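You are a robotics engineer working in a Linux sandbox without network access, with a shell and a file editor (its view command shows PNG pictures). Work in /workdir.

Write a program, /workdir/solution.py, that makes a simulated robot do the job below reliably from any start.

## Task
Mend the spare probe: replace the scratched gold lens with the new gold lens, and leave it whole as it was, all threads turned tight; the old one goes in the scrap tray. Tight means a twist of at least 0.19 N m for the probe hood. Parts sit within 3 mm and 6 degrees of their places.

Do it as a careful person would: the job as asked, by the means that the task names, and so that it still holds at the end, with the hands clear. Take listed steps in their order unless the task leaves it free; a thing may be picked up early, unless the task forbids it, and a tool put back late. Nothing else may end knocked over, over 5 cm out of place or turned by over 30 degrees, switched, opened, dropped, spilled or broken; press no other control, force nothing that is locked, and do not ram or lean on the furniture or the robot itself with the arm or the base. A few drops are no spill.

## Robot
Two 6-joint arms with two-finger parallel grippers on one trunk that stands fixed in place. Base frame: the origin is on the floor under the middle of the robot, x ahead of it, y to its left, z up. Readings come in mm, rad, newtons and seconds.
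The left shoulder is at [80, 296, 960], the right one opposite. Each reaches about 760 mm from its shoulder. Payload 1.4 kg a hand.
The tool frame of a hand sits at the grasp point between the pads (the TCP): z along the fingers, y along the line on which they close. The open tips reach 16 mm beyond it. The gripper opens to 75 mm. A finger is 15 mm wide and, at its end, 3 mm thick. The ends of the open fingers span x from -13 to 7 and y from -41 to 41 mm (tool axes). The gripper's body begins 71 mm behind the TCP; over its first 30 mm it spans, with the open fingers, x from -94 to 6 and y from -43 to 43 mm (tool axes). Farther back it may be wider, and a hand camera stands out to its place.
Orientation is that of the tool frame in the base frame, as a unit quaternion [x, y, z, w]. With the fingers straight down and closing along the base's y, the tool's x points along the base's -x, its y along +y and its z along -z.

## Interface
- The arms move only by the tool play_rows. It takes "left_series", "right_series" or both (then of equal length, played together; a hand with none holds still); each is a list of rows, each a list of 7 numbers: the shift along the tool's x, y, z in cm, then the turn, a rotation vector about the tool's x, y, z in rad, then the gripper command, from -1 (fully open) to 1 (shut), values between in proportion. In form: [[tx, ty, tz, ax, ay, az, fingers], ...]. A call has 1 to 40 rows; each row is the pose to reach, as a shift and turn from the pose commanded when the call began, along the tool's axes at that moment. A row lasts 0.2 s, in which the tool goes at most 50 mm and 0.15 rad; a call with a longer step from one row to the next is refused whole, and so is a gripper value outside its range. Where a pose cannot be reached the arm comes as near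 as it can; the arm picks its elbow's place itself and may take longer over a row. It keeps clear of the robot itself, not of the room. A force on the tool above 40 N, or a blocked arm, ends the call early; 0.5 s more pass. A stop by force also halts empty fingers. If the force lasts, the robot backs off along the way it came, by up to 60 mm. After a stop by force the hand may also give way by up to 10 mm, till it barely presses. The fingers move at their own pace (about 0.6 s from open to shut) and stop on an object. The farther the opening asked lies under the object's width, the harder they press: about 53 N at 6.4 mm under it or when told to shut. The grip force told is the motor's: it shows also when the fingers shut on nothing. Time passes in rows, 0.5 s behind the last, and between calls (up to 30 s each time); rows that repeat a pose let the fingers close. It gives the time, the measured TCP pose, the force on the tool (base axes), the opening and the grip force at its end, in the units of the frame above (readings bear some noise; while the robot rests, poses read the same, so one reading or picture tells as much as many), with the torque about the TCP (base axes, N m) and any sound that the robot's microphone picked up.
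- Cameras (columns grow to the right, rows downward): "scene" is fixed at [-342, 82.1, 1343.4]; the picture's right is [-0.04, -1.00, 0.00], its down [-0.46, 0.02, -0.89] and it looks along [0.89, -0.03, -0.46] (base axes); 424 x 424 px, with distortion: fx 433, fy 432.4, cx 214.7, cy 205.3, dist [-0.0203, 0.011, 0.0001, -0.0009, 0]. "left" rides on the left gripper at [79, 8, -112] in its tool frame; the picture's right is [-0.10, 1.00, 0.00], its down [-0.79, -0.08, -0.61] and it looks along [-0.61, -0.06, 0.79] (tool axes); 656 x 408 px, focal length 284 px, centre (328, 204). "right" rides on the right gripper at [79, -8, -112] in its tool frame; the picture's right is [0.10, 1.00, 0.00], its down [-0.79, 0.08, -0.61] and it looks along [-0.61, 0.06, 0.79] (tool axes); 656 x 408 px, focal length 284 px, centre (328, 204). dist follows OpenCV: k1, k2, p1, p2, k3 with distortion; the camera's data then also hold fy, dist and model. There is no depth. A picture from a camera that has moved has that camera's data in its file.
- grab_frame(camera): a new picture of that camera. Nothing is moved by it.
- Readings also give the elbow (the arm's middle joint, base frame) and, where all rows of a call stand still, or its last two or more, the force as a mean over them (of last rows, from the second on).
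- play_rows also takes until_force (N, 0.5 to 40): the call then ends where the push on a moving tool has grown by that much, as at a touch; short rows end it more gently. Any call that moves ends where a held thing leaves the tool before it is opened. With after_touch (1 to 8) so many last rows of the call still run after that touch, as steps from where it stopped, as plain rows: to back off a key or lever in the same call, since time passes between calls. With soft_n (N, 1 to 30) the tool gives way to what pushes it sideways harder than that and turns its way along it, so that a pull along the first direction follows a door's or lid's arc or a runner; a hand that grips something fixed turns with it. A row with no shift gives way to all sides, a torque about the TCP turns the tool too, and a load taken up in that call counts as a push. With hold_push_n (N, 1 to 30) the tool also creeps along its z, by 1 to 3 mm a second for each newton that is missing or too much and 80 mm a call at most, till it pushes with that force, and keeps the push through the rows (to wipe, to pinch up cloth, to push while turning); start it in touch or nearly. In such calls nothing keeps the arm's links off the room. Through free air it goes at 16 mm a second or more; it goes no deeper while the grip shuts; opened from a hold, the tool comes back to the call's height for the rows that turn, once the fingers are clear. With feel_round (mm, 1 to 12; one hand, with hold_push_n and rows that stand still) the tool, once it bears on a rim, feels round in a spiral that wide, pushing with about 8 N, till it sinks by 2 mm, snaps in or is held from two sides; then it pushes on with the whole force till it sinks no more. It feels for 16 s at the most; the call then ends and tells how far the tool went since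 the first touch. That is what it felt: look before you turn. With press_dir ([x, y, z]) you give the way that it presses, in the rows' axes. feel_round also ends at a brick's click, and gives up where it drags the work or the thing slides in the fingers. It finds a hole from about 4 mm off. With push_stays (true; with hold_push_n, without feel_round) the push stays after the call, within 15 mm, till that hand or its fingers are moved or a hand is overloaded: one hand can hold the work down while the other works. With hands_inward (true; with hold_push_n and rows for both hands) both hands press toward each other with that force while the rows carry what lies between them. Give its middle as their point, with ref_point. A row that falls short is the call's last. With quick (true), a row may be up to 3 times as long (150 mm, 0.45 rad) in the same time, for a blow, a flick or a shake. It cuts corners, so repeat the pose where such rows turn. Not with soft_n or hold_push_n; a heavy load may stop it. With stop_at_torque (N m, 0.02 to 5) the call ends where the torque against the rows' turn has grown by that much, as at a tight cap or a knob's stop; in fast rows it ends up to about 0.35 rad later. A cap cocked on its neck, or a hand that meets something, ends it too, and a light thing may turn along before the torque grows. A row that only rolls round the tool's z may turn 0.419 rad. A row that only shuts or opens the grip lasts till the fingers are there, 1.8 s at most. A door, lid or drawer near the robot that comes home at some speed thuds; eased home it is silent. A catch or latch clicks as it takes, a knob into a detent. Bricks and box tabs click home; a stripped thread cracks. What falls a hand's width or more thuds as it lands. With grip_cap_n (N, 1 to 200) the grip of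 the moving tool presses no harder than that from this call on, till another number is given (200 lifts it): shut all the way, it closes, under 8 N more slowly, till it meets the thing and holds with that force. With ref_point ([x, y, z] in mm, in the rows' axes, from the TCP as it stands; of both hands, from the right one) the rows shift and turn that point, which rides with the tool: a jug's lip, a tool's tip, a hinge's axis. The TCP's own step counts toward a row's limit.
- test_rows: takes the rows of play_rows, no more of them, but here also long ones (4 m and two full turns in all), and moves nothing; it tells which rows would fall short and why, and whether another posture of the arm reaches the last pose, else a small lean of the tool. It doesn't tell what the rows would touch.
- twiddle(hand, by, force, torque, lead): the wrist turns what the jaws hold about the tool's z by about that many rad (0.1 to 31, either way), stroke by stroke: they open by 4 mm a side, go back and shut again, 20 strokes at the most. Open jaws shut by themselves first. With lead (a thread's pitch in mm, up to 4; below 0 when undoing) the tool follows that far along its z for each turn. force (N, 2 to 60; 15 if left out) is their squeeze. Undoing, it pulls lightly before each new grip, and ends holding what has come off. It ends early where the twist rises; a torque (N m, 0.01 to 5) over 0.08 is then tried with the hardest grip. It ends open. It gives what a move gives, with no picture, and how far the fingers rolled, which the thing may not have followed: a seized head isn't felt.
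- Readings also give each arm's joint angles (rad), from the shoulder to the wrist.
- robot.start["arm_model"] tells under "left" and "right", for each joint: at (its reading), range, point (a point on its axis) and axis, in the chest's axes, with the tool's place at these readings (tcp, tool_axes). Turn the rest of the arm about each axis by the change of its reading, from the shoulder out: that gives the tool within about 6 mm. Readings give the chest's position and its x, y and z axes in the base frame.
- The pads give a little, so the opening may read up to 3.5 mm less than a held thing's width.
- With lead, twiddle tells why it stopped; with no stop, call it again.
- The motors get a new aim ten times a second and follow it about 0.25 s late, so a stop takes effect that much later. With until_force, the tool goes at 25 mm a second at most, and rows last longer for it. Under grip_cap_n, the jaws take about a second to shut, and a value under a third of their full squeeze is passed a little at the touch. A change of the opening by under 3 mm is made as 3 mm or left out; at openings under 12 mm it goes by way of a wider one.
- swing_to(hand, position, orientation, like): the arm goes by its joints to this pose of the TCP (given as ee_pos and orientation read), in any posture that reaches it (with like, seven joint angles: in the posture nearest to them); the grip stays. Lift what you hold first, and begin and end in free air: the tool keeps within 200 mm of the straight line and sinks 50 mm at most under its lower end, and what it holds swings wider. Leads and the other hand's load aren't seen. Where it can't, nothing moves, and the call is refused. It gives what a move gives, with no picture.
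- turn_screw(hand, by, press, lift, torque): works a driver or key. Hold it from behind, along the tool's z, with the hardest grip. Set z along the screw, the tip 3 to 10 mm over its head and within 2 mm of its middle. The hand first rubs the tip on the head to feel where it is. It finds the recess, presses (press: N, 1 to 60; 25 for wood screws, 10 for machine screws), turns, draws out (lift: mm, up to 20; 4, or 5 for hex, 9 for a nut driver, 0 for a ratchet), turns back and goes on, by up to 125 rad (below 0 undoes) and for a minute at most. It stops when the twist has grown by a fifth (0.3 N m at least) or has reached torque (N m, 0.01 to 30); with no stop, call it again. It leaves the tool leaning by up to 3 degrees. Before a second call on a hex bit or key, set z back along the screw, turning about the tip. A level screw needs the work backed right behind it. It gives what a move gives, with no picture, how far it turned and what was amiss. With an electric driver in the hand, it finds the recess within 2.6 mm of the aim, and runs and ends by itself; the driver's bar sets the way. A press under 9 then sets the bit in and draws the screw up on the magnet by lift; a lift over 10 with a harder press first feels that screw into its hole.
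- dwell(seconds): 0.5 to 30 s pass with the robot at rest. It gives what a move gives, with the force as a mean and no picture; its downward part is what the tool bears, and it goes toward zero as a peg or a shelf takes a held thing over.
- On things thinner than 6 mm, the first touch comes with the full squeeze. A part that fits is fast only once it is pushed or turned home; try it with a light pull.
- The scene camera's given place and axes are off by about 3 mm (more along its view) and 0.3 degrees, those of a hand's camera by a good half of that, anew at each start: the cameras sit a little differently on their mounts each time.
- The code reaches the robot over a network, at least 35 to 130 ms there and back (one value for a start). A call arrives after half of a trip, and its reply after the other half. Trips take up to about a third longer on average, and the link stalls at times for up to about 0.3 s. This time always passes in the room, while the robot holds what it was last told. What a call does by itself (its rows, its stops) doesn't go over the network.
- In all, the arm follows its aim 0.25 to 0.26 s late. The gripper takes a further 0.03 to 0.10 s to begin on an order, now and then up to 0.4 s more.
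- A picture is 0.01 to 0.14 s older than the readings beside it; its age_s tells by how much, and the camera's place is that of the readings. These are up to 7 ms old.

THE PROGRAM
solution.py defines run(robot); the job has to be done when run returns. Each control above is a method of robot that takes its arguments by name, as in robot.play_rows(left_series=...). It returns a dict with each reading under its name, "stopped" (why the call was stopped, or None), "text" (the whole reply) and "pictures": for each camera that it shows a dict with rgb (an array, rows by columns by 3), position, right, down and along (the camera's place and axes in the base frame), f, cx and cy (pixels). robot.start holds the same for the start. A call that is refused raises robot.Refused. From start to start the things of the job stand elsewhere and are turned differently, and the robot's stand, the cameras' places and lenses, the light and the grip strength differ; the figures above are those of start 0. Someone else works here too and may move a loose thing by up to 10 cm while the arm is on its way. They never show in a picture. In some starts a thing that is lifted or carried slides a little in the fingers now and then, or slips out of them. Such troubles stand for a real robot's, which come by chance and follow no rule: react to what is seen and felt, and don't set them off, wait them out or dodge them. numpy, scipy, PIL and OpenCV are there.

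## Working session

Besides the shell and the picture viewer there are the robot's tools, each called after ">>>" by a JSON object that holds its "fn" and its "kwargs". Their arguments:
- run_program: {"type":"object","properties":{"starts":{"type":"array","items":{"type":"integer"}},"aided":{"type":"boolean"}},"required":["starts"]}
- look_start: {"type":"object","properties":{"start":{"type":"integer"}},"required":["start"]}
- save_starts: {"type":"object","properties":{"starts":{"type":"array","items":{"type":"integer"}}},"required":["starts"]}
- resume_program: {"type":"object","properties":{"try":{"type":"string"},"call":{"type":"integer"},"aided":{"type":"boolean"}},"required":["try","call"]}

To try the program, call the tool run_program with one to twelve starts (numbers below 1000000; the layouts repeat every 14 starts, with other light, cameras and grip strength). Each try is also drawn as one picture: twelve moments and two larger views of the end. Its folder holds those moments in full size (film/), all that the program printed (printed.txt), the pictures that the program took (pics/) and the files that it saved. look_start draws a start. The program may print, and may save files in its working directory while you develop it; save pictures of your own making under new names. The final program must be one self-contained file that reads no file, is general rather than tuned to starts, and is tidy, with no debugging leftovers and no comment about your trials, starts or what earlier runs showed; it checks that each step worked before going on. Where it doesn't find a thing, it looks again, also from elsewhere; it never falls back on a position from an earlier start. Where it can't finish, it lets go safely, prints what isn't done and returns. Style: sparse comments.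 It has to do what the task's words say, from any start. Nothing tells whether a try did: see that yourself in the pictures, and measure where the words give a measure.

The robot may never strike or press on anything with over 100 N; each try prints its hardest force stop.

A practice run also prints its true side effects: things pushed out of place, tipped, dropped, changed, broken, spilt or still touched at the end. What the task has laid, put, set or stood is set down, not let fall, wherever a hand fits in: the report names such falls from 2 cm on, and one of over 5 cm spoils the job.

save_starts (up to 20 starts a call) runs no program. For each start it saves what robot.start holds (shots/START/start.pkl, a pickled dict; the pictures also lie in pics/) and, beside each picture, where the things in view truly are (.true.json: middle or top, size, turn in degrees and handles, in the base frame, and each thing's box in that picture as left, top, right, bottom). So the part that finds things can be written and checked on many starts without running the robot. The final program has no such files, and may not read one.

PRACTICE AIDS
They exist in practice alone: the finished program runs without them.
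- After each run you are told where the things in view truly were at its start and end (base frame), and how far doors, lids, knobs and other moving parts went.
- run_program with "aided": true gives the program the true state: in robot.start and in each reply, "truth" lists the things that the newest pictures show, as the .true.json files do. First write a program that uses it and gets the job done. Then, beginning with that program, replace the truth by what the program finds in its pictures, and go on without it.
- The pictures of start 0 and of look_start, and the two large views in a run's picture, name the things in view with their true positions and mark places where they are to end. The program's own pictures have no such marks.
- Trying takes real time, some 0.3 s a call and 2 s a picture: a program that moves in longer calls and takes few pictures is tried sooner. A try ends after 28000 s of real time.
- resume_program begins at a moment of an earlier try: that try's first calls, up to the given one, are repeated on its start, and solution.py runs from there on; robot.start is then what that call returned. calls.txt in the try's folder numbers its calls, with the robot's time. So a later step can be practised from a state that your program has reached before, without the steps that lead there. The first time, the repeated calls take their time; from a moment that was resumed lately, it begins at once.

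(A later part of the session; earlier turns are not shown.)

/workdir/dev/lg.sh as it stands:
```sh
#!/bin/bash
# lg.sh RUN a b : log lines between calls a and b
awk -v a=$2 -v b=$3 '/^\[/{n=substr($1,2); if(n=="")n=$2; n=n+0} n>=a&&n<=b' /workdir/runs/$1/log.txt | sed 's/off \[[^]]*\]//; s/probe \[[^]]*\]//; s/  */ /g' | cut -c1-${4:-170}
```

```bash
cd /workdir; sed -n 1,440p src/p3_job.py
```

```text
# ---------------------------------------------------------------- the job

PINCH = np.array([-2.0, 0.0, 12.5])  # the point between the pads that goes to a part's waist
CELL, MAP_CORNER, MAP_SIZE = 4.0, np.array([156.0, -260.0]), (161, 190)
CELLS = np.dstack([MAP_CORNER + CELL * np.moveaxis(np.indices(MAP_SIZE), 0, -1), np.full(MAP_SIZE, TABLE)])
# distance and bearing from the shoulder, height, heading and pitch of the fingers
LOOKOUTS = [(300, -2, 1000, -2, 8), (290, -24, 1000, -24, 16), (310, -47, 1000, -47, 10), (430, -32, 990, -32, 20),
            (260, -58, 1000, -58, 8), (250, -34, 1000, -34, 6), (270, -30, 1000, 40, 4), (230, -15, 1000, 85, -20),
            (380, -12, 1000, -12, 16), (420, -55, 990, -55, 18)]
TRAY_SIDES, TRAY_HEIGHT, TRAY_FLOOR = np.array([100.0, 85.0]), 24.0, 3.0
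TRAY = np.array([(x * a, y * b, z) for a, b in ((50, 39.5), (47, 42.5))
                 for x in (-1, 1) for y in (-1, 1) for z in (0, TRAY_HEIGHT)])
SWINGS = np.radians([0, 15, -15, 30, -30, 45, -45, 60, -60, 80, -80, 100, -100])
QUARTER = np.pi / 2
STROKE_PITCH = np.radians(16)
TIGHT = 0.58  # N m as read: the twist asked for, the wrist's friction and a margin
HOPELESS = -6
TRUNK_FRONT = 145
UNSEEN_SLOPE = 0.3  # how far a thing on unseen ground is taken to lean back, per height
# headings and tilts in which a fallen part may rest, flat or against something
FLAT = np.radians([(0, 0), (0, 180)] + [(heading, 90) for heading in range(0, 360, 15)])
LEANING = np.radians(list(itertools.product(range(0, 360, 45), (25, 55, 125, 155))))


def first(pair):
    return pair[0]


def cell_of(X):
    return tuple(np.clip(np.round((X[..., :2] - MAP_CORNER) / CELL).astype(int), 0, np.subtract(MAP_SIZE, 1)).T)


def depth_in(cells):
    return CELL * cv2.distanceTransform(cells, cv2.DIST_L2, 5)


def heading_of(T):
    return np.arctan2(-T[0, 1], T[1, 1])


def pitched_back(tool):
    return tool[2, 0] > 0


def toppled(T):
    return T[2, 2] < 0.98


def landing(hold):
    """The tilt at which a part in that hold is set down: as near upright as the hand's pitch allows."""
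    lean = np.arctan2(-hold[0, 2], -hold[2, 2])
    rest = next(tilt for tilt in np.array([0, 1, -1, 2, -2]) * QUARTER if abs(lean - tilt) < 1.05)
    return lean - np.clip(lean - rest, -0.66, 0.84)


def hand_points(width):
    w = width / 2
    edges = [((x0, s * (w + 4), 17), (x1, s * (w + 22), -71)) for x0, x1 in ((6, 7), (-12, -70)) for s in (-1, 1)]
    edges += [((x, -62, z), (x, 62, z)) for x, z in ((7, -66), (-27, -66), (-60, -66), (-94, -66), (-94, -100), (-94, -130))]
    edges += [((x, y, -130), (x, y, -280)) for x, y in ((0, 0), (-88, 0), (-44, 44), (-44, -44))]
    edges += [((7, y, -90), (100, y, -100)) for y in (-18, 8, 34)] + [((105, -18, -135), (105, 34, -135))]
    return np.vstack([np.linspace(a, b, 10) for a, b in edges])


def clear_of(X, middle, radius, top):
    """How far some points stay from an upright cylinder on the table."""
    return np.maximum(norm(X[:, :2] - middle[:2], axis=1) - radius, X[:, 2] - top).min()


class Part:
    """A ring of some colour, or the hood. Its foot is the point of the floor under its waist.

    While it is upright, the fingertips reach `depth` under its top.
    """

    def __init__(self, name, colour=None):
        self.name, self.colour = name, colour
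        self.shapes = (RING, TOPPLED_RING) if colour else (HOOD, TOPPLED_HOOD)
        self.radius, self.height, self.waist, self.depth = (15, 21, 7.5, 11.5) if colour else (22.2, HOOD_HEIGHT, 33.5, 39)
        self.hull, self.hand = self.shapes[0].hull(), hand_points(2 * self.radius + 18)
        self.at, self.put = None, False  # its pose while it is loose, and whether the hand left it there

    def shape(self, T):
        return self.shapes[int(toppled(T))]

    def resting(self, foot, heading=0.0, tilt=0.0):
        """Its pose on a floor, with the top tilted toward the heading."""
        R = turn(UP * heading) @ turn([0, tilt, 0])
        return pose(np.r_[foot[:2] + self.waist * R[:2, 2], foot[2] - (self.hull @ R[2]).min()], R)

    def foot(self, T):
        return np.r_[apply(T, -self.waist * UP)[:2], apply(T, self.hull)[:, 2].min()]

    def settled(self, T, within=QUARTER):
        """Pose T, put flat if it lacks no more than that angle."""
        tilt = np.arctan2(-T[2, 0], T[2, 2])
        flat = np.round(tilt / QUARTER) * QUARTER
        return self.resting(self.foot(T), heading_of(T), flat if abs(tilt - flat) < within else tilt)

    def clearance(self, X, T):
        middle, hull = self.foot(T), apply(T, self.hull)
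        return clear_of(X, middle, norm((hull - middle)[:, :2], axis=1).max(), hull[:, 2].max())

    def hold(self, lean):
        """Its pose in the tool's frame, when the fingers lean so much against its axis."""
        R = facing(0, lean).T
        down = self.depth - 3.5 * np.cos(lean) - 8 * np.sin(lean) if 0 < lean < 0.86 else self.waist + 5.5 * (abs(lean) > 2)
        return pose(PINCH + down * R[:, 2], R)

    def grasp(self, top, heading):
        return pose(top, turn(UP * heading)) @ inv(self.hold(STROKE_PITCH))

    def fit(self, view, T, spread, reach):
        """Fits it near a pose; gives the share of edges that match and the correction."""
        score, d, _ = view.fit(self.shape(T), T, spread, reach)
        return score * (d @ inv(spread) @ d < 20), d

    def evidence(self, sights, heading, tilt, slack):
        """How many more of its edges show than by chance in some views, each with a foot, and its best pose there."""
        spread = spread_of([self.radius / 3] * 2 + [3], [1, slack, 12], turn(UP * heading))
        fits = []
        for view, foot in sights:
            T = self.resting(foot, heading, tilt)
            score, d = self.fit(view, T, spread, 0.7 * self.radius)
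            T = nudged(T, d)
            fits.append(((score - 0.45) * len(view.outline(self.shape(T), T)[0]), T))
        return np.mean([count for count, _ in fits]), self.settled(max(fits, key=first)[1], 0.2)


class Job:
    def __init__(self, robot):
        self.robot = robot
        self.arm = Arm(robot)
        self.eye = Tracker(self.arm)
        self.hood, self.old, self.new = Part("hood"), Part("scratched lens", "gold"), Part("new lens", "gold")
        self.stack = [self.old, Part("blue ring", "blue"), Part("red ring", "red"), self.hood]  # from the bottom up
        self.parts, self.wanted, self.stack_read = self.stack + [self.new], [self.new] + self.stack[1:], False
        self.turns, self.tight = 0.0, False  # how far the hood is undone
        self.probe_known, self.tray = False, None
        self.table, self.off_table, self.unseen = np.zeros((3, *MAP_SIZE), np.uint8)
        self.held = self.hold = self.doubt = None

    # ---- where things are

    def on_probe(self, height):
        return self.eye.probe()[:3, 3] + height * UP

    def near_probe(self, T):
        return norm(T[:2, 3] - self.eye.x[:2]) < 15

    def seat_height(self, part):
        if part is self.hood:
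            return HOOD_TOP + np.clip(self.turns, 0, THREAD)
        return SEAT + RING_STEP * (1 + (self.stack + [part]).index(part))

    def seat(self, part):
        return self.on_probe(self.seat_height(part) - part.height)

    def loose(self, but=None):
        return [part for part in self.parts if part.at is not None and part is not but]

    def forget(self, part):
        self.stack, part.at = [other for other in self.stack if other is not part], None

    def probe_shape(self):
        if self.hood in self.stack:
            return Probe().put(HOOD, self.seat_height(self.hood), seen=self.turns == 0)
        return Probe(len(self.stack))

    def in_tray(self, p):
        return self.tray is not None and (np.abs(apply(inv(self.tray), p)[:2]) < TRAY_SIDES / 2 - 6).all()

    def old_in_tray(self):
        return self.old.at is not None and self.in_tray(self.old.foot(self.old.at))

    def look(self, probe=True):
        view = self.eye.look()
        if self.held:
            self.refit_hold(view)
        if probe and self.probe_known:
            score, x, spread = self.eye.measure(view, self.probe_shape())
            if score > 0.55:
                self.eye.accept(view, x, spread)
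        if self.held:
            self.hold = self.eye.seat() @ view.held
        return view

    def refit_hold(self, view):
        """Finds how the held part sits in the fingers; it is taken to have tipped only if that fits far better."""
        T, clear = self.arm.tool @ self.hold, view.open
        view.open = view.frame
        axes, shape = turn(UP * heading_of(T)), self.held.shapes[int(self.hold[0, 2] > 0 or self.hold[2, 2] > 0)]
        for start in (T, raised(T, -12)):
            firm, tipped = (view.fit(shape, start, spread_of([3, 1.5, 3], [0.5, tip, 0.1], axes), 8) for tip in (0.5, 6))
            score, d, _ = tipped if tipped[0] > firm[0] + 0.12 else firm
            view.hold_seen = score > 0.5
            if view.hold_seen:
                T = nudged(start, d)
                break
        view.open, view.held = clear, inv(view.camera) @ T
        view.cover(apply(T, self.held.hull))

    def refit(self, view, part, T, slack=6.0):
        """The pose of a part that rests near pose T, or None."""
        score, d = part.fit(view, T, spread_of([slack, slack, 2.5], [0.7, 0.7, 0.1 + 3 * toppled(T)]), 2.5 * slack)
        return part.settled(nudged(T, d), 0.2) if score > 0.55 else None

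    def check_probe(self, view, part):
        """Notes whether a part sits on the probe or only lies on top of it; False if it is not there."""
        for rise in (0, SPIGOT):
            T = part.resting(self.seat(part) + rise * UP)
            score, d = part.fit(view, T, spread_of([1 + rise / 3] * 2 + [2], [2, 2, 0.1]), 4)
            log("check_probe", part.name, rise, score, d[:3], np.degrees(d[3:5]), part.colour and view.share(part.colour, apply(T, part.hull)))
            alike = score > 0.55 and view.share(part.colour, apply(T, part.hull)) > 0.05 if part.colour else score > 0.65
            if alike and abs(d[2]) < 6:
                self.forget(part)
                if abs(rise + d[2]) < 2.5 and norm(d[:2]) < 2.5 and norm(d[3:5]) < 0.08 or part is self.hood and self.turns < THREAD:
                    self.stack.append(part)
                else:
                    part.at = part.settled(nudged(T, d))
                return True
        return False

    def hide_tall(self, view):
        view.cover(apply(self.eye.probe(), self.probe_shape().hull()))
        if self.hood.at is not None:
            view.cover(apply(self.hood.at, self.hood.hull))
        return view

    def candidates(self, view, part, near):
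        """The places in a view where a part may have its foot, nearest first."""
        self.hide_tall(view)
        if part.colour:
            places = view.blobs(view.colour(part.colour), TABLE + 12, 9, 28)
        else:
            view.cover(apply(self.eye.probe(), np.c_[np.sign(SCREWS) * PLATE, np.full(4, PLATE_TOP)]))
            places = view.blobs(view.silver(view.project(CELLS[self.table > 0])), TABLE + 40, 15, 48)
        feet = [np.r_[p[:2], TABLE + TRAY_FLOOR * self.in_tray(p)] for p in places]
        return sorted((foot for foot in feet if not self.taken(foot, part)), key=lambda foot: norm((foot - near)[:2]))

    def taken(self, foot, part):
        """Whether a place is off the table or belongs to something else."""
        if self.off_table[cell_of(foot)] > 12 or part is self.new and self.old_in_tray() and self.in_tray(foot):
            return True
        return any(norm((other.foot(other.at) - foot)[:2]) < 22 for other in self.loose(part))

    def spot(self, view, part, near):
        """The pose of a part that stands upright somewhere in a view, or None."""
        fits = (self.refit(view, part, part.resting(foot), 8) for foot in self.candidates(view, part, near))
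        return next((T for T in fits if T is not None), None)

    def spot_tray(self, view):
        """Gives the share of the tray that shows in a view, and its pose."""
        for patch in patches(self.hide_tall(view).colour("orange"), 200)[:2]:
            overlap, T = view.fit_box(patch, TRAY)
            if overlap > 0.78:
                return view.pick(view.open, view.project(apply(T, TRAY))).mean(), T
        return 0.0, None

    def notice(self, view):
        """Notes where the tray and the loose parts in a view have been moved to; tells whether the tray shows."""
        share, tray = self.spot_tray(view)
        if share >= 0.4:
            if self.old_in_tray():
                self.old.at = pose((tray - self.tray)[:3, 3]) @ self.old.at
            self.tray = tray
        for part in self.loose(but=self.old):
            in_view = view.pick(view.open, view.project(apply(part.at, part.hull))).mean() > 0.8
            if in_view and self.refit(view, part, part.at) is None:
                T = self.spot(view, part, part.at[:3, 3])
                part.at = part.at if T is None else T
        return share >= 0.4

    def map_table(self, view):
        """Adds the bare table in a view to the map. Unseen ground beyond the probe may have things on it."""
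        around = apply(self.eye.probe(), np.vstack([circle(0, r, 40)[0] for r in (70, 90)]))
        sure = view.project(np.vstack([around, CELLS[self.table > 0][::23]]))
        self.table |= view.pick(view.bare_top(sure), view.project(CELLS))
        seen = cv2.morphologyEx(self.table, cv2.MORPH_CLOSE, cv2.getStructuringElement(cv2.MORPH_ELLIPSE, (41, 41)))
        unseen = (1 - seen) & (norm(CELLS[..., :2], axis=2) > norm(self.eye.x[:2]))
        self.off_table, self.unseen = depth_in(1 - seen), depth_in(unseen) - depth_in(1 - unseen)

    def unseen_depth(self, X):
        return (self.unseen[cell_of(X)] - UNSEEN_SLOPE * (X[:, 2] - TABLE)).max()

    def lookouts(self):
        for r, bearing, z, *angles in LOOKOUTS:
            place = self.arm.chain.point[0, :2] + r * turn(UP * np.radians(bearing))[:2, 0]
            yield pose(np.r_[place, z], facing(*np.radians(angles)))

    def look_around(self):
        self.arm.jaws(20)
        for goal in self.lookouts():
            self.travel(goal)
            yield self.look()

    def find_probe(self):
        """Goes from lookout to lookout till two of them agree on the probe; gives the views."""
        views, guessed = [], False
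        for view in self.look_around():
            views.append(view)
            if guessed and not self.probe_known:
                score, x, spread = self.eye.measure(view, self.probe_shape(), 28)
                self.probe_known = score > 0.6
                if self.probe_known:
                    self.eye.accept(view, x, spread)
            if not self.probe_known:
                guessed = self.eye.find_probe(view) or guessed
            if self.probe_known and len(views) >= 4:
                return views
        raise Trouble("the probe was not found")

    def survey(self):
        """Finds the probe, the bare table, the tray and the new lens."""
        views = self.find_probe()
        self.arm.jaws(70)
        for share in (0.15, 0.85, 0.5):  # views from three sides tell the joints' offsets
            self.travel(self.at_hood(np.interp(share, [0, 1], self.stroke_ends()), 64))
            self.look()
        for view in map(self.eye.recall, views):
            self.map_table(view)
        shown = 0.0
        for k, view in enumerate(itertools.chain(views, self.look_around())):
            if k >= len(views):
                self.map_table(view)
            shown, self.tray = max((shown, self.tray), self.spot_tray(view), key=first)
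            if (T := self.spot(view, self.new, self.on_probe(0))) is not None:
                self.new.at = T
            if k + 1 >= len(views) and shown >= 0.4 and self.new.at is not None:
                return
        raise Trouble("the tray or the new lens was not found")

    def close_looks(self, foot):
        """Looks down on a place from up to three sides."""
        arm, X = self.arm, hand_points(20)
        arm.jaws(20)
        for swings in np.radians([(0, 20, -20), (70, 45, 100), (-70, -45, -100)]):
            for height, pitch, swing in itertools.product((100, 140, 190), (0.1, 0.3, 0.5), swings):
                R = facing(arm.chain.bearing(foot) + swing, pitch)
                goal = pose(foot + height * (UP - (pitch - 0.1) * R[:3, 2] * [2, 2, 0]), R)
                hand = apply(goal, X)
                free = self.clearance(hand) > 26 and self.unseen_depth(hand) < -15
                if free and self.in_sight(goal @ self.eye.mount, foot) and arm.room(goal) > 0.05:
                    self.travel(goal)
                    yield self.look()
                    break

    def identify(self, part, foot):
        """The pose of a part that rests any way up near a place, or None."""
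        sights = []
        for view in self.close_looks(foot):
            sights += [(view, seen) for seen in self.candidates(view, part, foot)[:1] if norm(seen - foot) < 45]
        if not sights:
            return None
        for ways, slack in ((FLAT, 1.5), (LEANING, 12)):
            count, T = max((part.evidence(sights, heading, tilt, slack) for heading, tilt in ways), key=first)
            log("evidence", count, T[:3, 3], T[:3, 2])
            if count > 25:
                return T

    def locate(self, part, near):
        """Looks for a part from where the hand is, then from the lookouts."""
        self.forget(part)
        tried = []
        for view in itertools.chain([self.look()], self.look_around()):
            if self.check_probe(view, part):
                return
            self.map_table(view)
            for foot in self.candidates(view, part, near)[:3]:
                if sum(norm(foot - other) < 20 for other in tried) < 2:
                    tried.append(foot)
                    part.at = self.identify(part, foot)
                    if part.at is not None:
                        return
        raise Trouble(f"the {part.name} was not found")

    # ---- where the hand may go

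    def clearance(self, X, but=None, probe=True):
        """How far some points stay from the things on the table."""
        gaps = [np.inf] + [part.clearance(X, part.at) for part in self.loose(but)]
        if self.probe_known and probe:
            top = TABLE + (self.seat_height(self.stack[-1]) if self.stack else SEAT)
            outside = (np.abs(apply(inv(self.eye.probe()), X)[:, :2]) - PLATE).max(1)
            gaps += [clear_of(X, self.eye.x, 24, top), np.maximum(outside, X[:, 2] - TABLE - PLATE_TOP).min()]
        if self.tray is not None:
            outside = (np.abs(apply(inv(self.tray), X)[:, :2]) - TRAY_SIDES / 2 + 2).max(1)
            gaps.append(np.maximum(np.abs(outside) - 2, X[:, 2] - TABLE - TRAY_HEIGHT).min())
        return min(gaps)

    def in_sight(self, camera, foot, part=None):
        return self.clearance(np.linspace(camera[:3, 3], foot, 20)[:-5], part) > 12

    def travel(self, goal):
        """Goes to a pose, as high over the things on the way as they need."""
        arm, X, end = self.arm, hand_points(self.arm.width), self.arm.solve(goal)
        if end is None:
            raise Trouble("a place is out of the arm's reach")
        if self.held:
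            X = np.vstack([X, apply(self.hold, self.held.hull)])
        d = gap(goal, arm.tool)
        n = 3 + int(max(norm(d[:3]) / 15, np.abs(end - arm.q).max() / 0.1))
        line = [arm.chain.pose(q + arm.error) for q in np.linspace(arm.q, end, n)]
        heights = np.array([T[2, 3] for T in line])
        apart = np.abs(np.arange(n) - np.arange(n)[:, None]) * norm(d[:2]) / (n - 1)
        back = pitched_back(goal) or pitched_back(arm.tool)
        for margin, wary in ((26, back), (18, back), (18, False), (10, False)):
            lift = np.array([self.lift_needed(apply(T, X), margin, wary) for T in line])
            roof = (np.where(lift > 0, heights + lift, 0) - 1.2 * np.maximum(apart - 20, 0)).max(1)
            path = [raised(T, max(0, z - T[2, 3])) for T, z in zip(line, roof)]
            if all(arm.room(T) > -0.06 for T in path):
                break
        if roof[0] > heights[0] + 6:
            arm.move(path[0], 10)
            arm.settle(path[0], 4, 3)
        arm.follow(path[1:])
        if roof[-1] > heights[-1] + 6:
            arm.move(goal, 10)

    def lift_needed(self, X, margin, wary):
        """How far some points have to rise to clear the known things and, if wary, the unseen ground."""
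        least = max(0, margin + TABLE - X[:, 2].min(), wary * (self.unseen_depth(X) + margin) / UNSEEN_SLOPE)
        return next(dz for dz in itertools.count(least, 4) if self.clearance(X + dz * UP) > margin)

    def merit(self, part, T, hold):
        """How well the hand gets at a part in pose T with that hold: 12 at best, at a pinch below 0."""
        tool = T @ inv(hold)
        X = apply(tool, part.hand)
        room = min(self.arm.room(tool), self.arm.room(raised(tool, part.depth + 40)) + 0.04)
        free = min(self.clearance(X, part, not self.near_probe(T)) - 5, X[:, 0].min() - TRUNK_FRONT)
        merit = min(12, free, 50 * np.sign(room) * np.sqrt(abs(room)) - 12.5)
        depth = self.unseen_depth(X)
        if pitched_back(tool):  # the hand's body then leans far out, and low
            return merit - np.interp(depth, [-100, 0, 200], [0, 8, 68])
        return merit - np.clip(0.3 * depth, 0, np.inf if toppled(T) else 6)

    def best_pose(self, part, foot, hold):
        """The merit and pose of a part at a place, turned to suit the hand and, if it is laid flat, the next grip."""
        best = (-np.inf, None)
        for swing in SWINGS:
```

```bash
cd /workdir; sed -n 440,860p src/p3_job.py
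```

```text
        for swing in SWINGS:
            merit = 12 - 3.8 * abs(swing)
            T = part.resting(foot, self.arm.chain.bearing(foot) + swing, landing(hold))
            if merit > best[0]:
                merit = min(merit, self.merit(part, T, hold))
            if merit > best[0] and toppled(part.settled(T)):
                merit = min(merit, first(self.best_grip(part, part.settled(T), True)))
            best = max(best, (merit, T), key=first)
        return best

    def best_grip(self, part, at, righting):
        """The merit, pose and hold of the best grip on a toppled part, among those that do or do not right it."""
        foot, (x, y, z) = part.foot(at), at[:3, 2]
        toward, tilt = np.arctan2(y, x), np.arctan2(np.hypot(x, y), z)
        ways = [(toward + np.pi, -tilt), (toward, tilt)] if z > -0.98 else [(self.arm.chain.bearing(foot) + swing, -tilt) for swing in SWINGS]
        best = (-np.inf, None, None)
        for (heading, tilt), pitch in itertools.product(ways, np.radians([14, 28, 42, -12, -38])):
            T, hold = part.resting(foot, heading, tilt), part.hold(tilt + pitch)
            if righting == (abs(landing(hold)) < max(0.3, abs(tilt) - 0.7)):
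                best = max(best, (self.merit(part, T, hold), T, hold), key=first)
        return best

    def best_hold(self, part, feet):
        """The hold with which the hand best gets at an upright part in all these places, and its merit."""
        best = (-np.inf,)
        for lean in np.radians(np.arange(16, 49, 4)):
            if 12 - 12 * lean > best[0]:
                merit = min(self.best_pose(part, foot, part.hold(lean))[0] for foot in feet)
                best = max(best, (merit - 12 * lean, merit, part.hold(lean)), key=first)
        return best[1:]

    def scrap_spot(self):
        """The tray's middle, or a place in it nearer to the arm if that is far off."""
        middle, shoulder = self.tray[:2, 3], self.arm.chain.point[0, :2]
        distance = norm(middle - shoulder)
        return np.r_[middle + (shoulder - middle) / distance * np.clip((distance - 590) / 2, 0, 12), TABLE + TRAY_FLOOR]

    def free_spot(self, part, hold=None):
        """The merit of the best place on the table that is out of the way of all that is still to do, and that place."""
        busy = []
        for other, foot in [(other, other.foot(other.at)) for other in self.loose(part)] + [(self.old, self.scrap_spot())]:
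            usual = self.best_hold(other, [foot])[1]
            busy.append(apply(self.best_pose(other, foot, usual)[1] @ inv(usual), other.hand))
        edge = depth_in(cv2.morphologyEx(self.table, cv2.MORPH_CLOSE, np.ones((3, 3))))
        ranked = []
        for cell in map(tuple, np.argwhere(edge[::3, ::3] > part.radius + 14) * 3):
            foot = CELLS[cell]
            apart = self.clearance(foot[None], part)
            if apart > part.radius + 20 and clear_of(np.vstack(busy), foot, part.radius, TABLE + part.height) > 12:
                far = 0.15 * norm(foot - self.on_probe(0)) + 0.4 * max(0, self.arm.chain.distance(foot) - 490)
                ranked.append((min(apart, 75) + 0.7 * min(edge[cell], 60) - far, foot))
        best, ranked = (-np.inf, None), sorted(ranked, key=first, reverse=True)
        for _, foot in ranked[:120:3] + ranked[120:600:12]:
            merit = first(self.best_hold(part, [foot]) if hold is None else self.best_pose(part, foot, hold))
            best = max(best, (merit, foot), key=first)
            if merit >= 6.5:
                break
        return best

    def parking_spot(self, part, hold=None):
        merit, foot = self.free_spot(part, hold)
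        if merit < HOPELESS:
            raise Trouble(f"there is no room on the table for the {part.name}")
        return foot

    # ---- taking and putting

    def pick(self, part, T, hold):
        """Grips a part that is in pose T, and lifts it."""
        arm, on_probe = self.arm, self.near_probe(T)

        def aim(height, slack):
            nonlocal T
            view = self.look(on_probe)
            seen = part.resting(self.seat(part), heading_of(T)) if part in self.stack else self.refit(view, part, T, slack)
            if seen is not None:
                T = seen
            elif on_probe or self.in_sight(view.camera, part.foot(T), part):
                raise Trouble(f"the {part.name} is not where it was")
            return raised(T @ inv(hold), height)

        arm.jaws(2 * part.radius + 26)
        self.travel(raised(T @ inv(hold), part.depth + 26 + 8 * toppled(T)))
        arm.settle(aim(part.depth + 18, 7), 2)
        arm.move(raised(T @ inv(hold), 10), 8)
        arm.glide(aim(0.5, 3), 4, 10)
        goal = aim(0, 3)
        if arm.tool[2, 3] > goal[2, 3] + 9:
            raise Trouble(f"the hand does not get down to the {part.name}")
        arm.settle(goal, 0.6)
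        hold = inv(arm.tool) @ T
        hold[1, 3] = 0
        if not arm.clamp(2 * part.radius, 25):
            raise Trouble(f"the fingers missed the {part.name}")
        start, part.put = arm.tool, False
        if on_probe and not arm.glide(raised(start, 9), 3, 14):
            if part is self.hood:
                self.turns = THREAD - 0.5
            raise Trouble(f"the {part.name} does not come off")
        self.held, self.hold = part, hold
        self.forget(part)
        if on_probe and part is self.hood:
            arm.glide(raised(start, 66), 7, 12)
        else:
            arm.move(raised(start, 25), 6)
        if not self.look(on_probe).hold_seen and not toppled(T):
            raise Trouble(f"the {part.name} is not seen in the fingers")

    def take(self, part, target):
        """Picks up an upright part so that the hand also gets to the target with it."""
        foot = self.seat(part) if part in self.stack else part.foot(part.at)
        merit, hold = self.best_hold(part, [foot, target])
        if merit < HOPELESS:
            raise Trouble(f"the hand cannot get at the {part.name}")
        self.pick(part, self.best_pose(part, foot, hold)[1], hold)

    def carrying(self, T, above=0.0):
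        return raised(T @ inv(self.hold), above)

    def held_height(self):
        return (self.arm.tool @ self.hold)[2, 3]

    def release(self):
        arm, part = self.arm, self.held
        arm.relax()
        part.at, part.put, self.held = part.settled(arm.tool @ self.hold), True, None
        arm.jaws(2 * part.radius + 16)
        arm.back_off(part.depth + 20)

    def lower(self, T, beyond, step, enough):
        """Lets the held part down to pose T and beyond till it bears on something; tells how far it stays above T."""
        for push in (4.5, 7):
            if self.held_height() > T[2, 3] + enough:
                self.arm.glide(self.carrying(T, -beyond), step, push)
        log("lowered", (self.arm.tool @ self.hold - T)[:3, 3])
        return self.held_height() - T[2, 3]

    def set_down(self, foot, anyhow=False):
        arm, part, scrap = self.arm, self.held, self.in_tray(foot)
        T = self.best_pose(part, foot, self.hold)[1]
        self.travel(self.carrying(T, 50 if scrap else 35))
        tray_seen = self.notice(self.look(False))
        if scrap:
            if not tray_seen or norm(self.scrap_spot() - foot) > 25:
                raise Trouble("the tray is not where it was")
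            T = pose(self.scrap_spot() - foot) @ T
            arm.settle(self.carrying(T, 35), 3, 3)
        elif self.clearance(foot[None]) < part.radius + 10:
            raise Trouble(f"the place for the {part.name} is taken")
        arm.move(self.carrying(T, 14), 8)
        above = self.lower(T, 18, 3, 5)
        if above > 10 and part.colour and self.stack and not toppled(T) and not anyhow:
            part.depth -= 2
            self.insert()
            raise Trouble(f"the {part.name} met something too early, maybe with a second ring under it, and was put back")
        if above < -15 or above > 10 and not anyhow:
            raise Trouble(f"the {part.name} does not come to rest at the table's height")
        self.release()
        part.at[2, 3] = part.settled(T)[2, 3]
        part.at = self.refit(self.look(False), part, part.at)
        if part.at is None:
            raise Trouble(f"the {part.name} is not as it was put")

    def over_seat(self, above, heading, aside=0):
        return self.carrying(self.held.resting(self.seat(self.held) + aside, heading), above)

    def line_up(self, above, heading, within, aside=0):
        """Brings the held part to that height over its seat on the probe, by sight."""
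        for _ in range(4):
            if not self.look().hold_seen:
                raise Trouble(f"the {self.held.name} is not seen in the fingers")
            goal = self.over_seat(above, heading, aside)
            miss = gap(goal, self.arm.tool)
            log("line_up", -miss[:3], np.degrees(-miss[3:]))
            if abs(miss[2]) > 3:
                self.arm.glide(goal, 3 if miss[2] > -15 else 6)
            elif norm(miss[:2]) < within and miss[2] < 1.2:
                return
            self.arm.settle(goal, 0.7 * within)

    def insert(self):
        """Lowers the held part into its place on the probe; where it meets the rim, it tries again a little aside."""
        part = self.held
        heading = heading_of(self.best_pose(part, self.seat(part), self.hold)[1])
        self.travel(self.over_seat(72 if part is self.hood else 26, heading))
        if part is self.hood:
            self.line_up(59, heading, 1.2)
        for k in range(8):
            aside = 0.75 * np.sqrt(k) * turn(UP * 2.4 * k)[0]
            self.line_up(14 if part is self.hood else 8, heading, 0.6, aside)
            if self.lower(part.resting(self.seat(part) + aside, heading), 4, 2, 1.8) < 3.5:
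                break
        else:
            raise Trouble(f"the {part.name} does not go in")
        self.release()
        self.stack, part.at = self.stack + [part], None
        if not self.check_probe(self.look(), part) or part not in self.stack:
            raise Trouble(f"the {part.name} does not sit in its place")

    # ---- the hood's thread

    def stroke_ends(self):
        top = self.on_probe(HOOD_TOP)
        bearing = self.arm.chain.bearing(top)
        for swing in np.radians(np.arange(90, 20, -10)):
            if all(self.arm.room(self.hood.grasp(top, bearing + s)) > 0.08 for s in (-swing, swing)):
                return bearing - swing, bearing + swing
        raise Trouble("the hood is out of reach")

    def at_hood(self, heading, above=0.0):
        return self.hood.grasp(self.on_probe(self.seat_height(self.hood) + above), heading)

    def revolve(self, start, end, above=0.0):
        self.arm.follow([self.at_hood(heading, above) for heading in np.linspace(start, end, 2 + int(abs(end - start) / 0.1))[1:]])

    def reach_hood(self):
        arm, heading = self.arm, np.mean(self.stroke_ends())
        arm.jaws(70)
        self.travel(self.at_hood(heading, 64))
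        arm.settle(self.at_hood(heading, 52), 2)
        arm.move(self.at_hood(heading, 2), 8)
        self.look()
        return heading

    def grip_hood(self, start, heading, look):
        self.revolve(start, heading)
        if look:
            self.look()
        self.arm.settle(self.at_hood(heading), 1.2, 4)
        if not self.arm.clamp(2 * self.hood.radius, 35):
            raise Trouble("the fingers missed the hood")

    def loosen_grip(self):
        self.arm.relax()
        self.arm.jaws(64)

    def unscrew(self):
        low, high = self.stroke_ends()
        heading = self.reach_hood()
        while self.turns < THREAD + 0.4:
            self.grip_hood(heading, low, heading != high)
            self.turns += (high - low) / (2 * np.pi)
            self.revolve(low, high)
            self.loosen_grip()
            heading = high
        self.revolve(high, (low + high) / 2)
        self.arm.move(raised(self.arm.tool, 58), 8)

    def tighten(self, hood):
        """Turns the hood down, in ever shorter steps, till the twist tells that it is tight."""
        arm, (low, high) = self.arm, self.stroke_ends()
        heading, tight = self.reach_hood(), False
        while self.turns > -1.6 and not tight:
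            self.grip_hood(heading, high, self.turns == THREAD)
            heading = high
            while heading > low + 0.01 and not tight:
                step = min(heading - low, 0.025 if arm.twist > 0.3 else np.clip(np.pi * (self.turns - 0.1), 0.08, 0.8))
                self.turns -= step / (2 * np.pi)
                self.revolve(heading, heading - step, -0.7)
                heading, tight = heading - step, arm.twist > TIGHT
                log("screw", self.turns, heading, arm.twist, arm.width)
            self.loosen_grip()
        arm.move(raised(arm.tool, 62), 8)
        if not tight or self.turns > 0.7:
            raise Trouble("the hood jams in its thread" if tight else "the hood does not get tight")
        self.turns = 0.0
        score, d = hood.fit(self.look(), hood.resting(self.seat(hood)), spread_of([1, 1, 2], [2, 2, 0.1]), 4)
        log("down", score, d[:3], np.degrees(d[3:5]))
        if score < 0.55 or d[2] > 2.5:
            raise Trouble("the hood is not seen to be down")
        self.tight = True

    # ---- the steps

    def move_right_arm_aside(self):
        start = read_pose(self.robot.start, "right")
        if start[1, 3] > -220:
            goal = pose([start[0, 3], -260, start[2, 3]], start[:3, :3])
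            self.robot.play_rows(right_series=[row(start, nudged(start, gap(goal, start) * k / 12), -1) for k in range(1, 13)])

    def park(self, part):
        if part is self.hood and part in self.stack and self.turns < THREAD:
            self.unscrew()
        spot = self.parking_spot(part)
        self.take(part, spot)
        self.set_down(spot)

    def read_stack(self, uppermost):
        """Tells the order of the rings on the probe by the colours of their flanks."""
        top = self.on_probe(self.seat_height(uppermost))
        for swing in (0, 0.5, -0.5):
            self.travel(self.old.grasp(top + 45 * UP, self.arm.chain.bearing(top) + swing))
            view = self.look()
            toward = np.arctan2(*(view.camera[:3, 3] - top)[1::-1])
            flank = 15 * np.array([turn(UP * (toward + a))[:, 0] for a in np.linspace(-0.7, 0.7, 9)])
            levels = [view.project(self.on_probe(SEAT + RING_STEP * (k + 0.5)) + flank) for k in range(len(self.stack))]
            shares = {part: [view.pick(view.colour(part.colour), level).mean() for level in levels] for part in self.stack}
            log("stack", list(shares.values()))
            order = max(itertools.permutations(self.stack), key=lambda order: sum(shares[part][k] for k, part in enumerate(order)))
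            if all(shares[part][k] > 0.4 or part is self.old for k, part in enumerate(order)):
                self.stack, self.stack_read = list(order), True
                self.wanted[:len(order)] = [self.new if part is self.old else part for part in order]
                return
        raise Trouble("the rings on the probe cannot be told apart")

    def scrap(self, part):
        self.take(part, self.scrap_spot())
        self.set_down(self.scrap_spot())

    def scrapped(self):
        """Whether the old lens is in the tray. If it fell in and is easy to get at, it is still to be set down."""
        old = self.old
        return self.old_in_tray() and (old.put or toppled(old.at) or first(self.best_hold(old, [old.foot(old.at)])) < 3)

    def fit(self, part):
        if part is self.hood:
            self.turns = THREAD
        self.take(part, self.seat(part))
        self.insert()

    def stand_up(self, part):
        """Gives a toppled part a quarter turn; where the hand cannot pitch so far, it is only laid another way."""
        best = (HOPELESS, None)
        for righting in (True, False):
            merit, T, hold = self.best_grip(part, part.at, righting)
            if best[0] < 3 and merit > best[0] + 1:
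                room, spot = self.free_spot(part, hold)
                log("way True" if righting else "way relay", merit, room, spot, np.degrees(np.arctan2(-hold[0, 2], -hold[2, 2])))
                best = max(best, (min(merit, room) - 2 * (not righting), (T, hold, spot)), key=first)
        if best[1] is None:
            raise Trouble(f"the hand cannot get at the toppled {part.name}")
        T, hold, spot = best[1]
        self.pick(part, T, hold)
        self.set_down(spot)

    def let_go(self):
        """Frees the hand and lifts it clear; what it carries is set down on the table."""
        arm = self.arm
        if self.held and arm.load:
            if self.near_probe(arm.tool @ self.hold):
                clear = TABLE + self.seat_height(self.held) + 1.6 * self.held.depth
                arm.glide(raised(arm.tool, max(1, clear - self.held_height())), 6, 12)
            return self.set_down(self.parking_spot(self.held, self.hold), anyhow=True)
        self.held = None
        arm.relax()
        if arm.width > 5:
            arm.jaws(min(75, arm.width + 18))
        arm.back_off(55)

    def recover(self, part):
        """After a mishap: frees the hand, and finds the part (with the old lens, the tray too) anew."""
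        near = self.arm.tool[:3, 3]
        self.let_go()
        self.locate(part, near if part.at is None else part.at[:3, 3])
        if part is self.old and not any(self.notice(view) for view in self.look_around()):
            raise Trouble("the tray was not found")
        self.doubt = None

    def next_step(self):
        """The step that is due as things stand and the part that it is about, or None when all is done."""
        if self.doubt:
            return self.recover, self.doubt
        for part in self.loose():
            if self.near_probe(part.at):
                return self.park, part
            if toppled(part.at) and not (part is self.old and self.scrapped()):
                return self.stand_up, part
        if self.stack and not self.stack_read:
            return self.park if self.hood in self.stack else self.read_stack, self.stack[-1]
        if self.stack != self.wanted[:len(self.stack)]:
            return self.scrap if self.stack[-1] is self.old else self.park, self.stack[-1]
        if not self.scrapped():
            return self.scrap, self.old
        if self.stack != self.wanted:
            return self.fit, self.wanted[len(self.stack)]
        if not self.tight:
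            return self.tighten if self.turns == THREAD else self.park, self.hood

    def work(self):
        self.move_right_arm_aside()
        self.survey()
        begun, failures = collections.Counter(), 0
        while step := self.next_step():
            action, part = step
            begun[step] += 1
            if begun[step] > 8 or failures > 3:
                raise Trouble("the same step keeps failing")
            try:
                action(part)
                failures = 0
            except Trouble as trouble:
                print(f"Mishap: {trouble}.")
                self.doubt, failures = part, failures + 1

    def withdraw(self):
        for _ in range(3):
            try:
                if not self.tight:
                    self.let_go()
                return self.travel(next(self.lookouts()))
            except Trouble as trouble:
                print(f"Mishap: {trouble}.")

    def not_done(self):
        left = [f"the {part.name} is not on the probe" for part in self.parts if part not in self.stack + [self.old]]
        return ["the scratched lens is not in the tray"] * (not self.old_in_tray()) + left + ["the hood is not checked as tight"]


def run(robot):
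    job = Job(robot)
    try:
        job.work()
    except (Trouble, robot.Refused) as trouble:
        print(f"Stopped: {trouble}. Not done: {'; '.join(job.not_done())}.")
    job.withdraw()
```

```bash
cd /workdir; cat dev/dbg.py; cat dev/drop.py; dev/lg.sh 038_start244 170 245 200
```

```text
# ======================= DEBUG HOOKS
import sys as _sys, time as _time, traceback as _tb, pickle as _pk, builtins as _b
np.set_printoptions(precision=1, suppress=True, linewidth=200)
_S = {"t": 0, "n": 0, "truth": [], "fits": [], "pic": 0}
_LOG = []
def log(*a):
    _LOG.append(" ".join(str(x) for x in [f"[{_S['n']:4d} {_S['t']:6.1f}]", *[round(float(x), 2) if isinstance(x, (float, np.floating)) else x for x in a]]))
def print(*a, **k):
    log("PRINT", *a); _b.print(f"[{_S['n']}]", *a, **k)
class _Robot:
    def __init__(s, r): s._r = r; s.start = r.start; s.Refused = r.Refused
    def __getattr__(s, n):
        f = getattr(s._r, n)
        def g(**k):
            _S["n"] += 1
            rep = f(**k)
            _S["t"] = rep.get("t", _S["t"]) or _S["t"]
            if n == "grab_frame": _S["truth"] = rep.get("truth") or []; _S["pic"] += 1
            else: _S["rep"] = rep
            if rep.get("stopped") or "out of reach" in rep.get("text", ""): log("STOP", n, rep.get("stopped"), "|", rep["text"][:420].replace("\n", " "))
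            return rep
        return g
def truth(name):
    T = _S["truth"]
    T = T.get("things", []) if isinstance(T, dict) else T
    for t in T:
        if t["name"] == name and "centre" in t: return t
def _wrap(cls, name, after=None):
    f = getattr(cls, name)
    def g(self, *a, **k):
        if after is None: log(">>", name, *[getattr(x, "name", x) for x in a])
        r = f(self, *a, **k)
        if after: after(self, r, *a, **k)
        return r
    setattr(cls, name, g)
def _after_fit(view, r, shape, T, *a, **k):
    view.__dict__.setdefault("fits", []).append((shape, inv(view.camera) @ nudged(T, r[1]), r[0]))
_wrap(View, "fit", _after_fit)
_VIEWS = []
_KEPT = []
def _flush(keep):
    while len(_VIEWS) > keep:
        n, v = _VIEWS.pop(0)
        _KEPT.append((n, v.camera, [(sh is RING, C, sc) for sh, C, sc in v.__dict__.get("fits", [])], v.open.copy()))
        im = cv2.resize(np.clip(v.rgb[..., ::-1] * 1.5, 0, 255).astype(np.uint8), None, fx=2, fy=2, interpolation=cv2.INTER_CUBIC)
        op, v.open = v.open, np.ones_like(v.open)
        for shape, C, sc in v.__dict__.get("fits", [])[:12]:
            for x, y in v.outline(shape, v.camera @ C)[1]:
                cv2.circle(im, (int(round(2 * x + .5)), int(round(2 * y + .5))), 1, (0, 255, 0) if sc > .55 else (0, 0, 255), -1)
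        v.open = op
        cv2.drawContours(im, cv2.findContours(cv2.resize(op, None, fx=2, fy=2, interpolation=0), cv2.RETR_LIST, cv2.CHAIN_APPROX_NONE)[0], -1, (255, 128, 0), 1)
        cv2.imwrite(f"v{n:04d}.jpg", im, [cv2.IMWRITE_JPEG_QUALITY, 80])
def _after_look(job, view, *a, **k):
    _flush(8)
    _VIEWS.append((_S["n"], view))
    s = [f"{f[2]:.2f}" for f in view.__dict__.get("fits", [])]
    extra = []
    if job.held:
        H = job.arm.tool @ job.hold
        extra += ["held", H[:3, 3] - job.on_probe(0), "lean", H[:2, 2] * 57.3, "hold", job.hold[:3, 3], round(np.degrees(np.arctan2(-job.hold[0, 2], -job.hold[2, 2])), 1)]
    for n in ("probe hood", "red stop ring", "blue lens", "scratched gold lens", "gold lens", "scrap tray"):
        t = truth(n)
        if t: extra += [f"\n        T {n}: {t['centre']} z{t.get('foot_top_z')} tilt {t.get('tilt')} yaw {t.get('yaw')}"] if _S.get(n) != t["centre"] + [t.get("tilt")] else []; _S[n] = t["centre"] + [t.get("tilt")]
    log("look", _S["pic"], s, "probe", job.eye.x[:2], "off", job.arm.error * 1000, *extra)
_wrap(Job, "look", _after_look)
_wrap(Job, "refit", lambda j, r, v, p, near, *a, **k: log("refit", p.name, round(v.fits[-1][2], 2), "col", round(v.share(p.colour, apply(v.camera @ v.fits[-1][1], p.hull)), 2) if p.colour else "", near[:3, 3], r if r is None else (r[:3, 3], r[:3, 2])))
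_wrap(Job, "spot_tray", lambda j, r, v: log("tray", r[0], r[1] is not None and (r[1][:2, 3], round(np.degrees(np.arctan2(r[1][1, 0], r[1][0, 0]))))))
_wrap(Job, "free_spot", lambda j, r, p, *a: log("spot", p.name, r))
_wrap(Job, "best_hold", lambda j, r, p, t: len(t) > 1 and log("pitch", p.name, r[0], np.degrees(np.arctan2(-r[1][0, 2], -r[1][2, 2]))))
_wrap(Job, "candidates", lambda j, r, v, p, near: log("cands", p.name, *r))
_wrap(Job, "identify", lambda j, r, p, f: log("identified", p.name, f, r if r is None else (r[:3, 3], r[:3, 2])))
for _n in ("survey", "unscrew", "take", "set_down", "insert", "tighten", "release", "let_go", "locate", "stand_up"): _wrap(Job, _n)
_PLAYS = []
_play = Arm.play
def _p(self, aims, **k):
    a0, q0 = self.aim.copy(), self.q.copy()
    try: _play(self, aims, **k)
    finally:
        rep = _S["rep"]
        fr = _sys._getframe(1); who = []
        while fr and len(who) < 4: who.append(fr.f_code.co_name); fr = fr.f_back
        _PLAYS.append(dict(n=_S["n"], a0=a0, q0=q0, aims=np.array(aims), q=self.q.copy(), who=who, held=bool(_S["job"].held), width=self.width, tool=self.tool[:3, 3],
                       F=rep["left_ft_force"], M=rep["left_ft_torque"], lead=self.lead.copy(), qr=np.array(rep["left_joint angles"])[JOINTS]))
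Arm.play = _p
def _save(job):
    _pk.dump(_PLAYS, open("plays.pkl", "wb"))
    open("log.txt", "w").write("\n".join(_LOG) + "\n")
    _flush(0); _pk.dump(_KEPT, open("views.pkl", "wb"))
    m = cv2.cvtColor(cv2.resize(job.table * 120 + np.uint8(40) * (job.unseen > 0), None, fx=4, fy=4, interpolation=0), cv2.COLOR_GRAY2BGR)
    P = lambda p: tuple(int(c) for c in (np.array(p[:2]) - MAP_CORNER)[::-1])
    cv2.circle(m, P(job.eye.x), 27, (255, 255, 255), 2)
    for p in job.parts:
        if p.at is not None: cv2.circle(m, P(p.at[:3, 3]), int(p.radius), (0, 255, 255), 2)
    if job.tray is not None: cv2.polylines(m, [np.array([P(x) for x in apply(job.tray, [[50, 42, 0], [-50, 42, 0], [-50, -42, 0], [50, -42, 0]])])], True, (0, 128, 255), 2)
    cv2.imwrite("map.png", m[::-1, ::-1])
_run = run
_init = Job.__init__
def _i(self, r): _S["job"] = self; _init(self, r)
Job.__init__ = _i
def run(robot):
    try: _run(_Robot(robot))
    except Exception: _b.print(_tb.format_exc()[-900:]); log(_tb.format_exc())
    log("end cpu", _time.process_time())
    _save(_S["job"])


# ======================= DEV: lets a part fall on purpose, to practise the recovery
_sd = Job.set_down
_rng = [None]
DROP_PLAN = {}
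def _drop(self, foot, anyhow=False):
    if _rng[0] is None:
        _rng[0] = np.random.default_rng(int(abs(self.eye.x[0] * 1000 + self.eye.x[1] * 77)))
    rng, part = _rng[0], self.held
    if part.name in DROPS and part.name not in DROP_PLAN and not toppled(self.arm.tool @ self.hold):
        DROP_PLAN[part.name] = True
        for _ in range(200):
            f = foot + np.r_[rng.uniform(-70, 70, 2), 0]
            T = part.resting(f, self.arm.chain.bearing(f) + rng.choice([-1, 1]) * rng.uniform(1.0, 1.9), np.radians(rng.uniform(42, 54)))
            T = raised(T, rng.uniform(30, 70))
            cell = tuple(np.round((f[:2] - MAP_CORNER) / CELL).astype(int))
            edge = cv2.distanceTransform(cv2.morphologyEx(self.table, cv2.MORPH_CLOSE, np.ones((25, 25))), cv2.DIST_L2, 5) * CELL
            if edge[cell] > 80 and self.clearance(f[None]) > 45 and self.merit(part, T, self.hold) > 2: break
        else:
            log("no drop place"); return _sd(self, foot, anyhow)
        self.travel(self.carrying(T))
        log("DROP", part.name, f)
        self.arm.jaws(2 * part.radius + 20)
        self.robot.dwell(seconds=1.5)
        raise Trouble("DEV drop")
    return _sd(self, foot, anyhow)
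Job.set_down = _drop
_ns = Job.next_step
def _n(self):
    s = _ns(self)
    return None if STOP_AT_FIT and s and s[0] == self.fit else s
Job.next_step = _n
DROPS, STOP_AT_FIT = ("red ring", "blue ring", "hood"), True
[ 170 369.8] look 23 [] 
 T probe hood: [417.0, 90.0, 772.0] z[740.0, 805.0] tilt 0 yaw 105.0
[ 170 369.8] refit hood 0.77 col [423.6 103.4 804.8] (array([420.2, 103. , 804.2]), array([0., 0., 1.]))
[ 173 375.7] look 24 ['0.80'] 
[ 173 375.7] stack [[np.float64(1.0), np.float64(0.0), np.float64(0.0)], [np.float64(0.0), np.float64(1.0), np.float64(0.0)], [np.float64(0.0), np.float64(0.0), np.float64(1.0)]]
[ 173 375.7] spot red ring (np.float64(11.005162326363232), array([432., 268., 740.]))
[ 173 375.7] >> take red ring [432. 268. 740.]
[ 173 375.7] pitch red ring 11.01 16.0
[ 176 379.8] look 25 ['0.79'] 
[ 180 384.9] look 26 ['0.80'] 
[ 185 391.3] look 27 ['0.77'] 
[ 197 408.7] look 28 ['0.74', '0.72', '0.73'] held [ -0.3 0.2 145.5] lean [-0. -0.1] hold [-4.3 0.8 4.8] 15.3 
 T red stop ring: [513.0, 160.0, 874.0] z[864.0, 885.0] tilt 1 yaw -45.0 
 T blue lens: [513.0, 160.0, 834.0] z[824.0, 845.0] tilt 0 yaw -45.0
[ 200 420.5] DROP red ring [389.4 273.3 740. ]
[ 202 423.6] PRINT Mishap: DEV drop.
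[ 202 423.6] >> let_go
[ 205 428.3] >> locate red ring [384.9 276.6 803.4]
[ 206 428.3] look 29 ['0.78'] 
 T red stop ring: [393.0, 220.0, 755.0] z[734.0, 776.0] tilt 90 yaw 7.0
[ 206 428.3] check_probe red ring 0 0.0 [0. 0. 0.] [0. 0.] 0.0
[ 206 428.3] check_probe red ring 6.0 0.0 [0. 0. 0.] [0. 0.] 0.0
[ 206 428.3] cands red ring [394.9 229.9 740. ]
[ 211 436.8] look 30 ['0.70'] 
[ 211 436.8] cands red ring [396.9 231.6 740. ]
[ 213 440.6] look 31 ['0.72'] 
[ 213 440.6] cands red ring [395.1 233.1 740. ]
[ 215 446.6] look 32 ['0.70'] 
[ 215 446.6] cands red ring [395.2 230.4 740. ]
[ 215 446.6] evidence 37.5 [398.3 223.5 750.8] [ 0.1 -1. 0. ]
[ 215 446.6] identified red ring [394.9 229.9 740. ] (array([398.3, 223.5, 750.8]), array([ 0.1, -1. , 0. ]))
[ 215 446.6] >> stand_up red ring
[ 215 446.6] spot red ring (np.float64(6.694199073937239), array([336., 172., 740.]))
[ 215 446.6] way relay 12.0 6.69 [336. 172. 740.] 104.0
[ 218 458.9] look 33 [] 
[ 218 458.9] refit red ring 0.57 col 0.73 [398.3 223.5 750.8] (array([396.6, 220.9, 749.4]), array([ 0.1, -1. , 0. ]))
[ 222 464.0] look 34 [] 
[ 222 464.0] refit red ring 0.54 col 0.55 [396.6 220.9 749.4] None
[ 222 464.0] PRINT Mishap: the red ring is not where it was.
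[ 222 464.0] >> let_go
[ 225 468.7] >> locate red ring [398.3 223.5 750.8]
[ 226 468.7] look 35 ['0.68'] 
[ 226 468.7] check_probe red ring 0 0.0 [0. 0. 0.] [0. 0.] 0.0
[ 226 468.7] check_probe red ring 6.0 0.0 [0. 0. 0.] [0. 0.] 0.0
[ 226 468.7] cands red ring [394.8 231.2 740. ]
[ 229 473.9] look 36 ['0.66'] 
[ 229 473.9] cands red ring [396.2 231.5 740. ]
[ 231 477.7] look 37 ['0.73'] 
[ 231 477.7] cands red ring [394.9 233.1 740. ]
[ 233 483.8] look 38 ['0.70'] 
[ 233 483.8] cands red ring [395.2 230.3 740. ]
[ 233 483.8] evidence 36.5 [397. 223.7 752. ] [ 0.1 -1. 0. ]
[ 233 483.8] identified red ring [394.8 231.2 740. ] (array([397. , 223.7, 752. ]), array([ 0.1, -1. , 0. ]))
[ 233 483.8] >> stand_up red ring
[ 233 483.8] spot red ring (np.float64(6.694199073937239), array([336., 172., 740.]))
[ 233 483.8] way relay 12.0 6.69 [336. 172. 740.] 104.0
[ 236 496.2] look 39 [] 
[ 236 496.2] refit red ring 0.56 col 0.73 [397. 223.7 752. ] (array([396.6, 221.5, 749.9]), array([ 0.1, -1. , 0. ]))
[ 240 501.3] look 40 [] 
[ 240 501.3] refit red ring 0.48 col 0.55 [396.6 221.5 749.9] None
[ 240 501.3] PRINT Mishap: the red ring is not where it was.
[ 240 501.3] >> let_go
[ 243 506.0] >> locate red ring [397. 223.7 752. ]
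[ 244 506.0] look 41 ['0.64'] 
[ 244 506.0] check_probe red ring 0 0.0 [0. 0. 0.] [0. 0.] 0.0
[ 244 506.0] check_probe red ring 6.0 0.0 [0. 0. 0.] [0. 0.] 0.0
[ 244 506.0] cands red ring [394.9 230.7 740. ]
```

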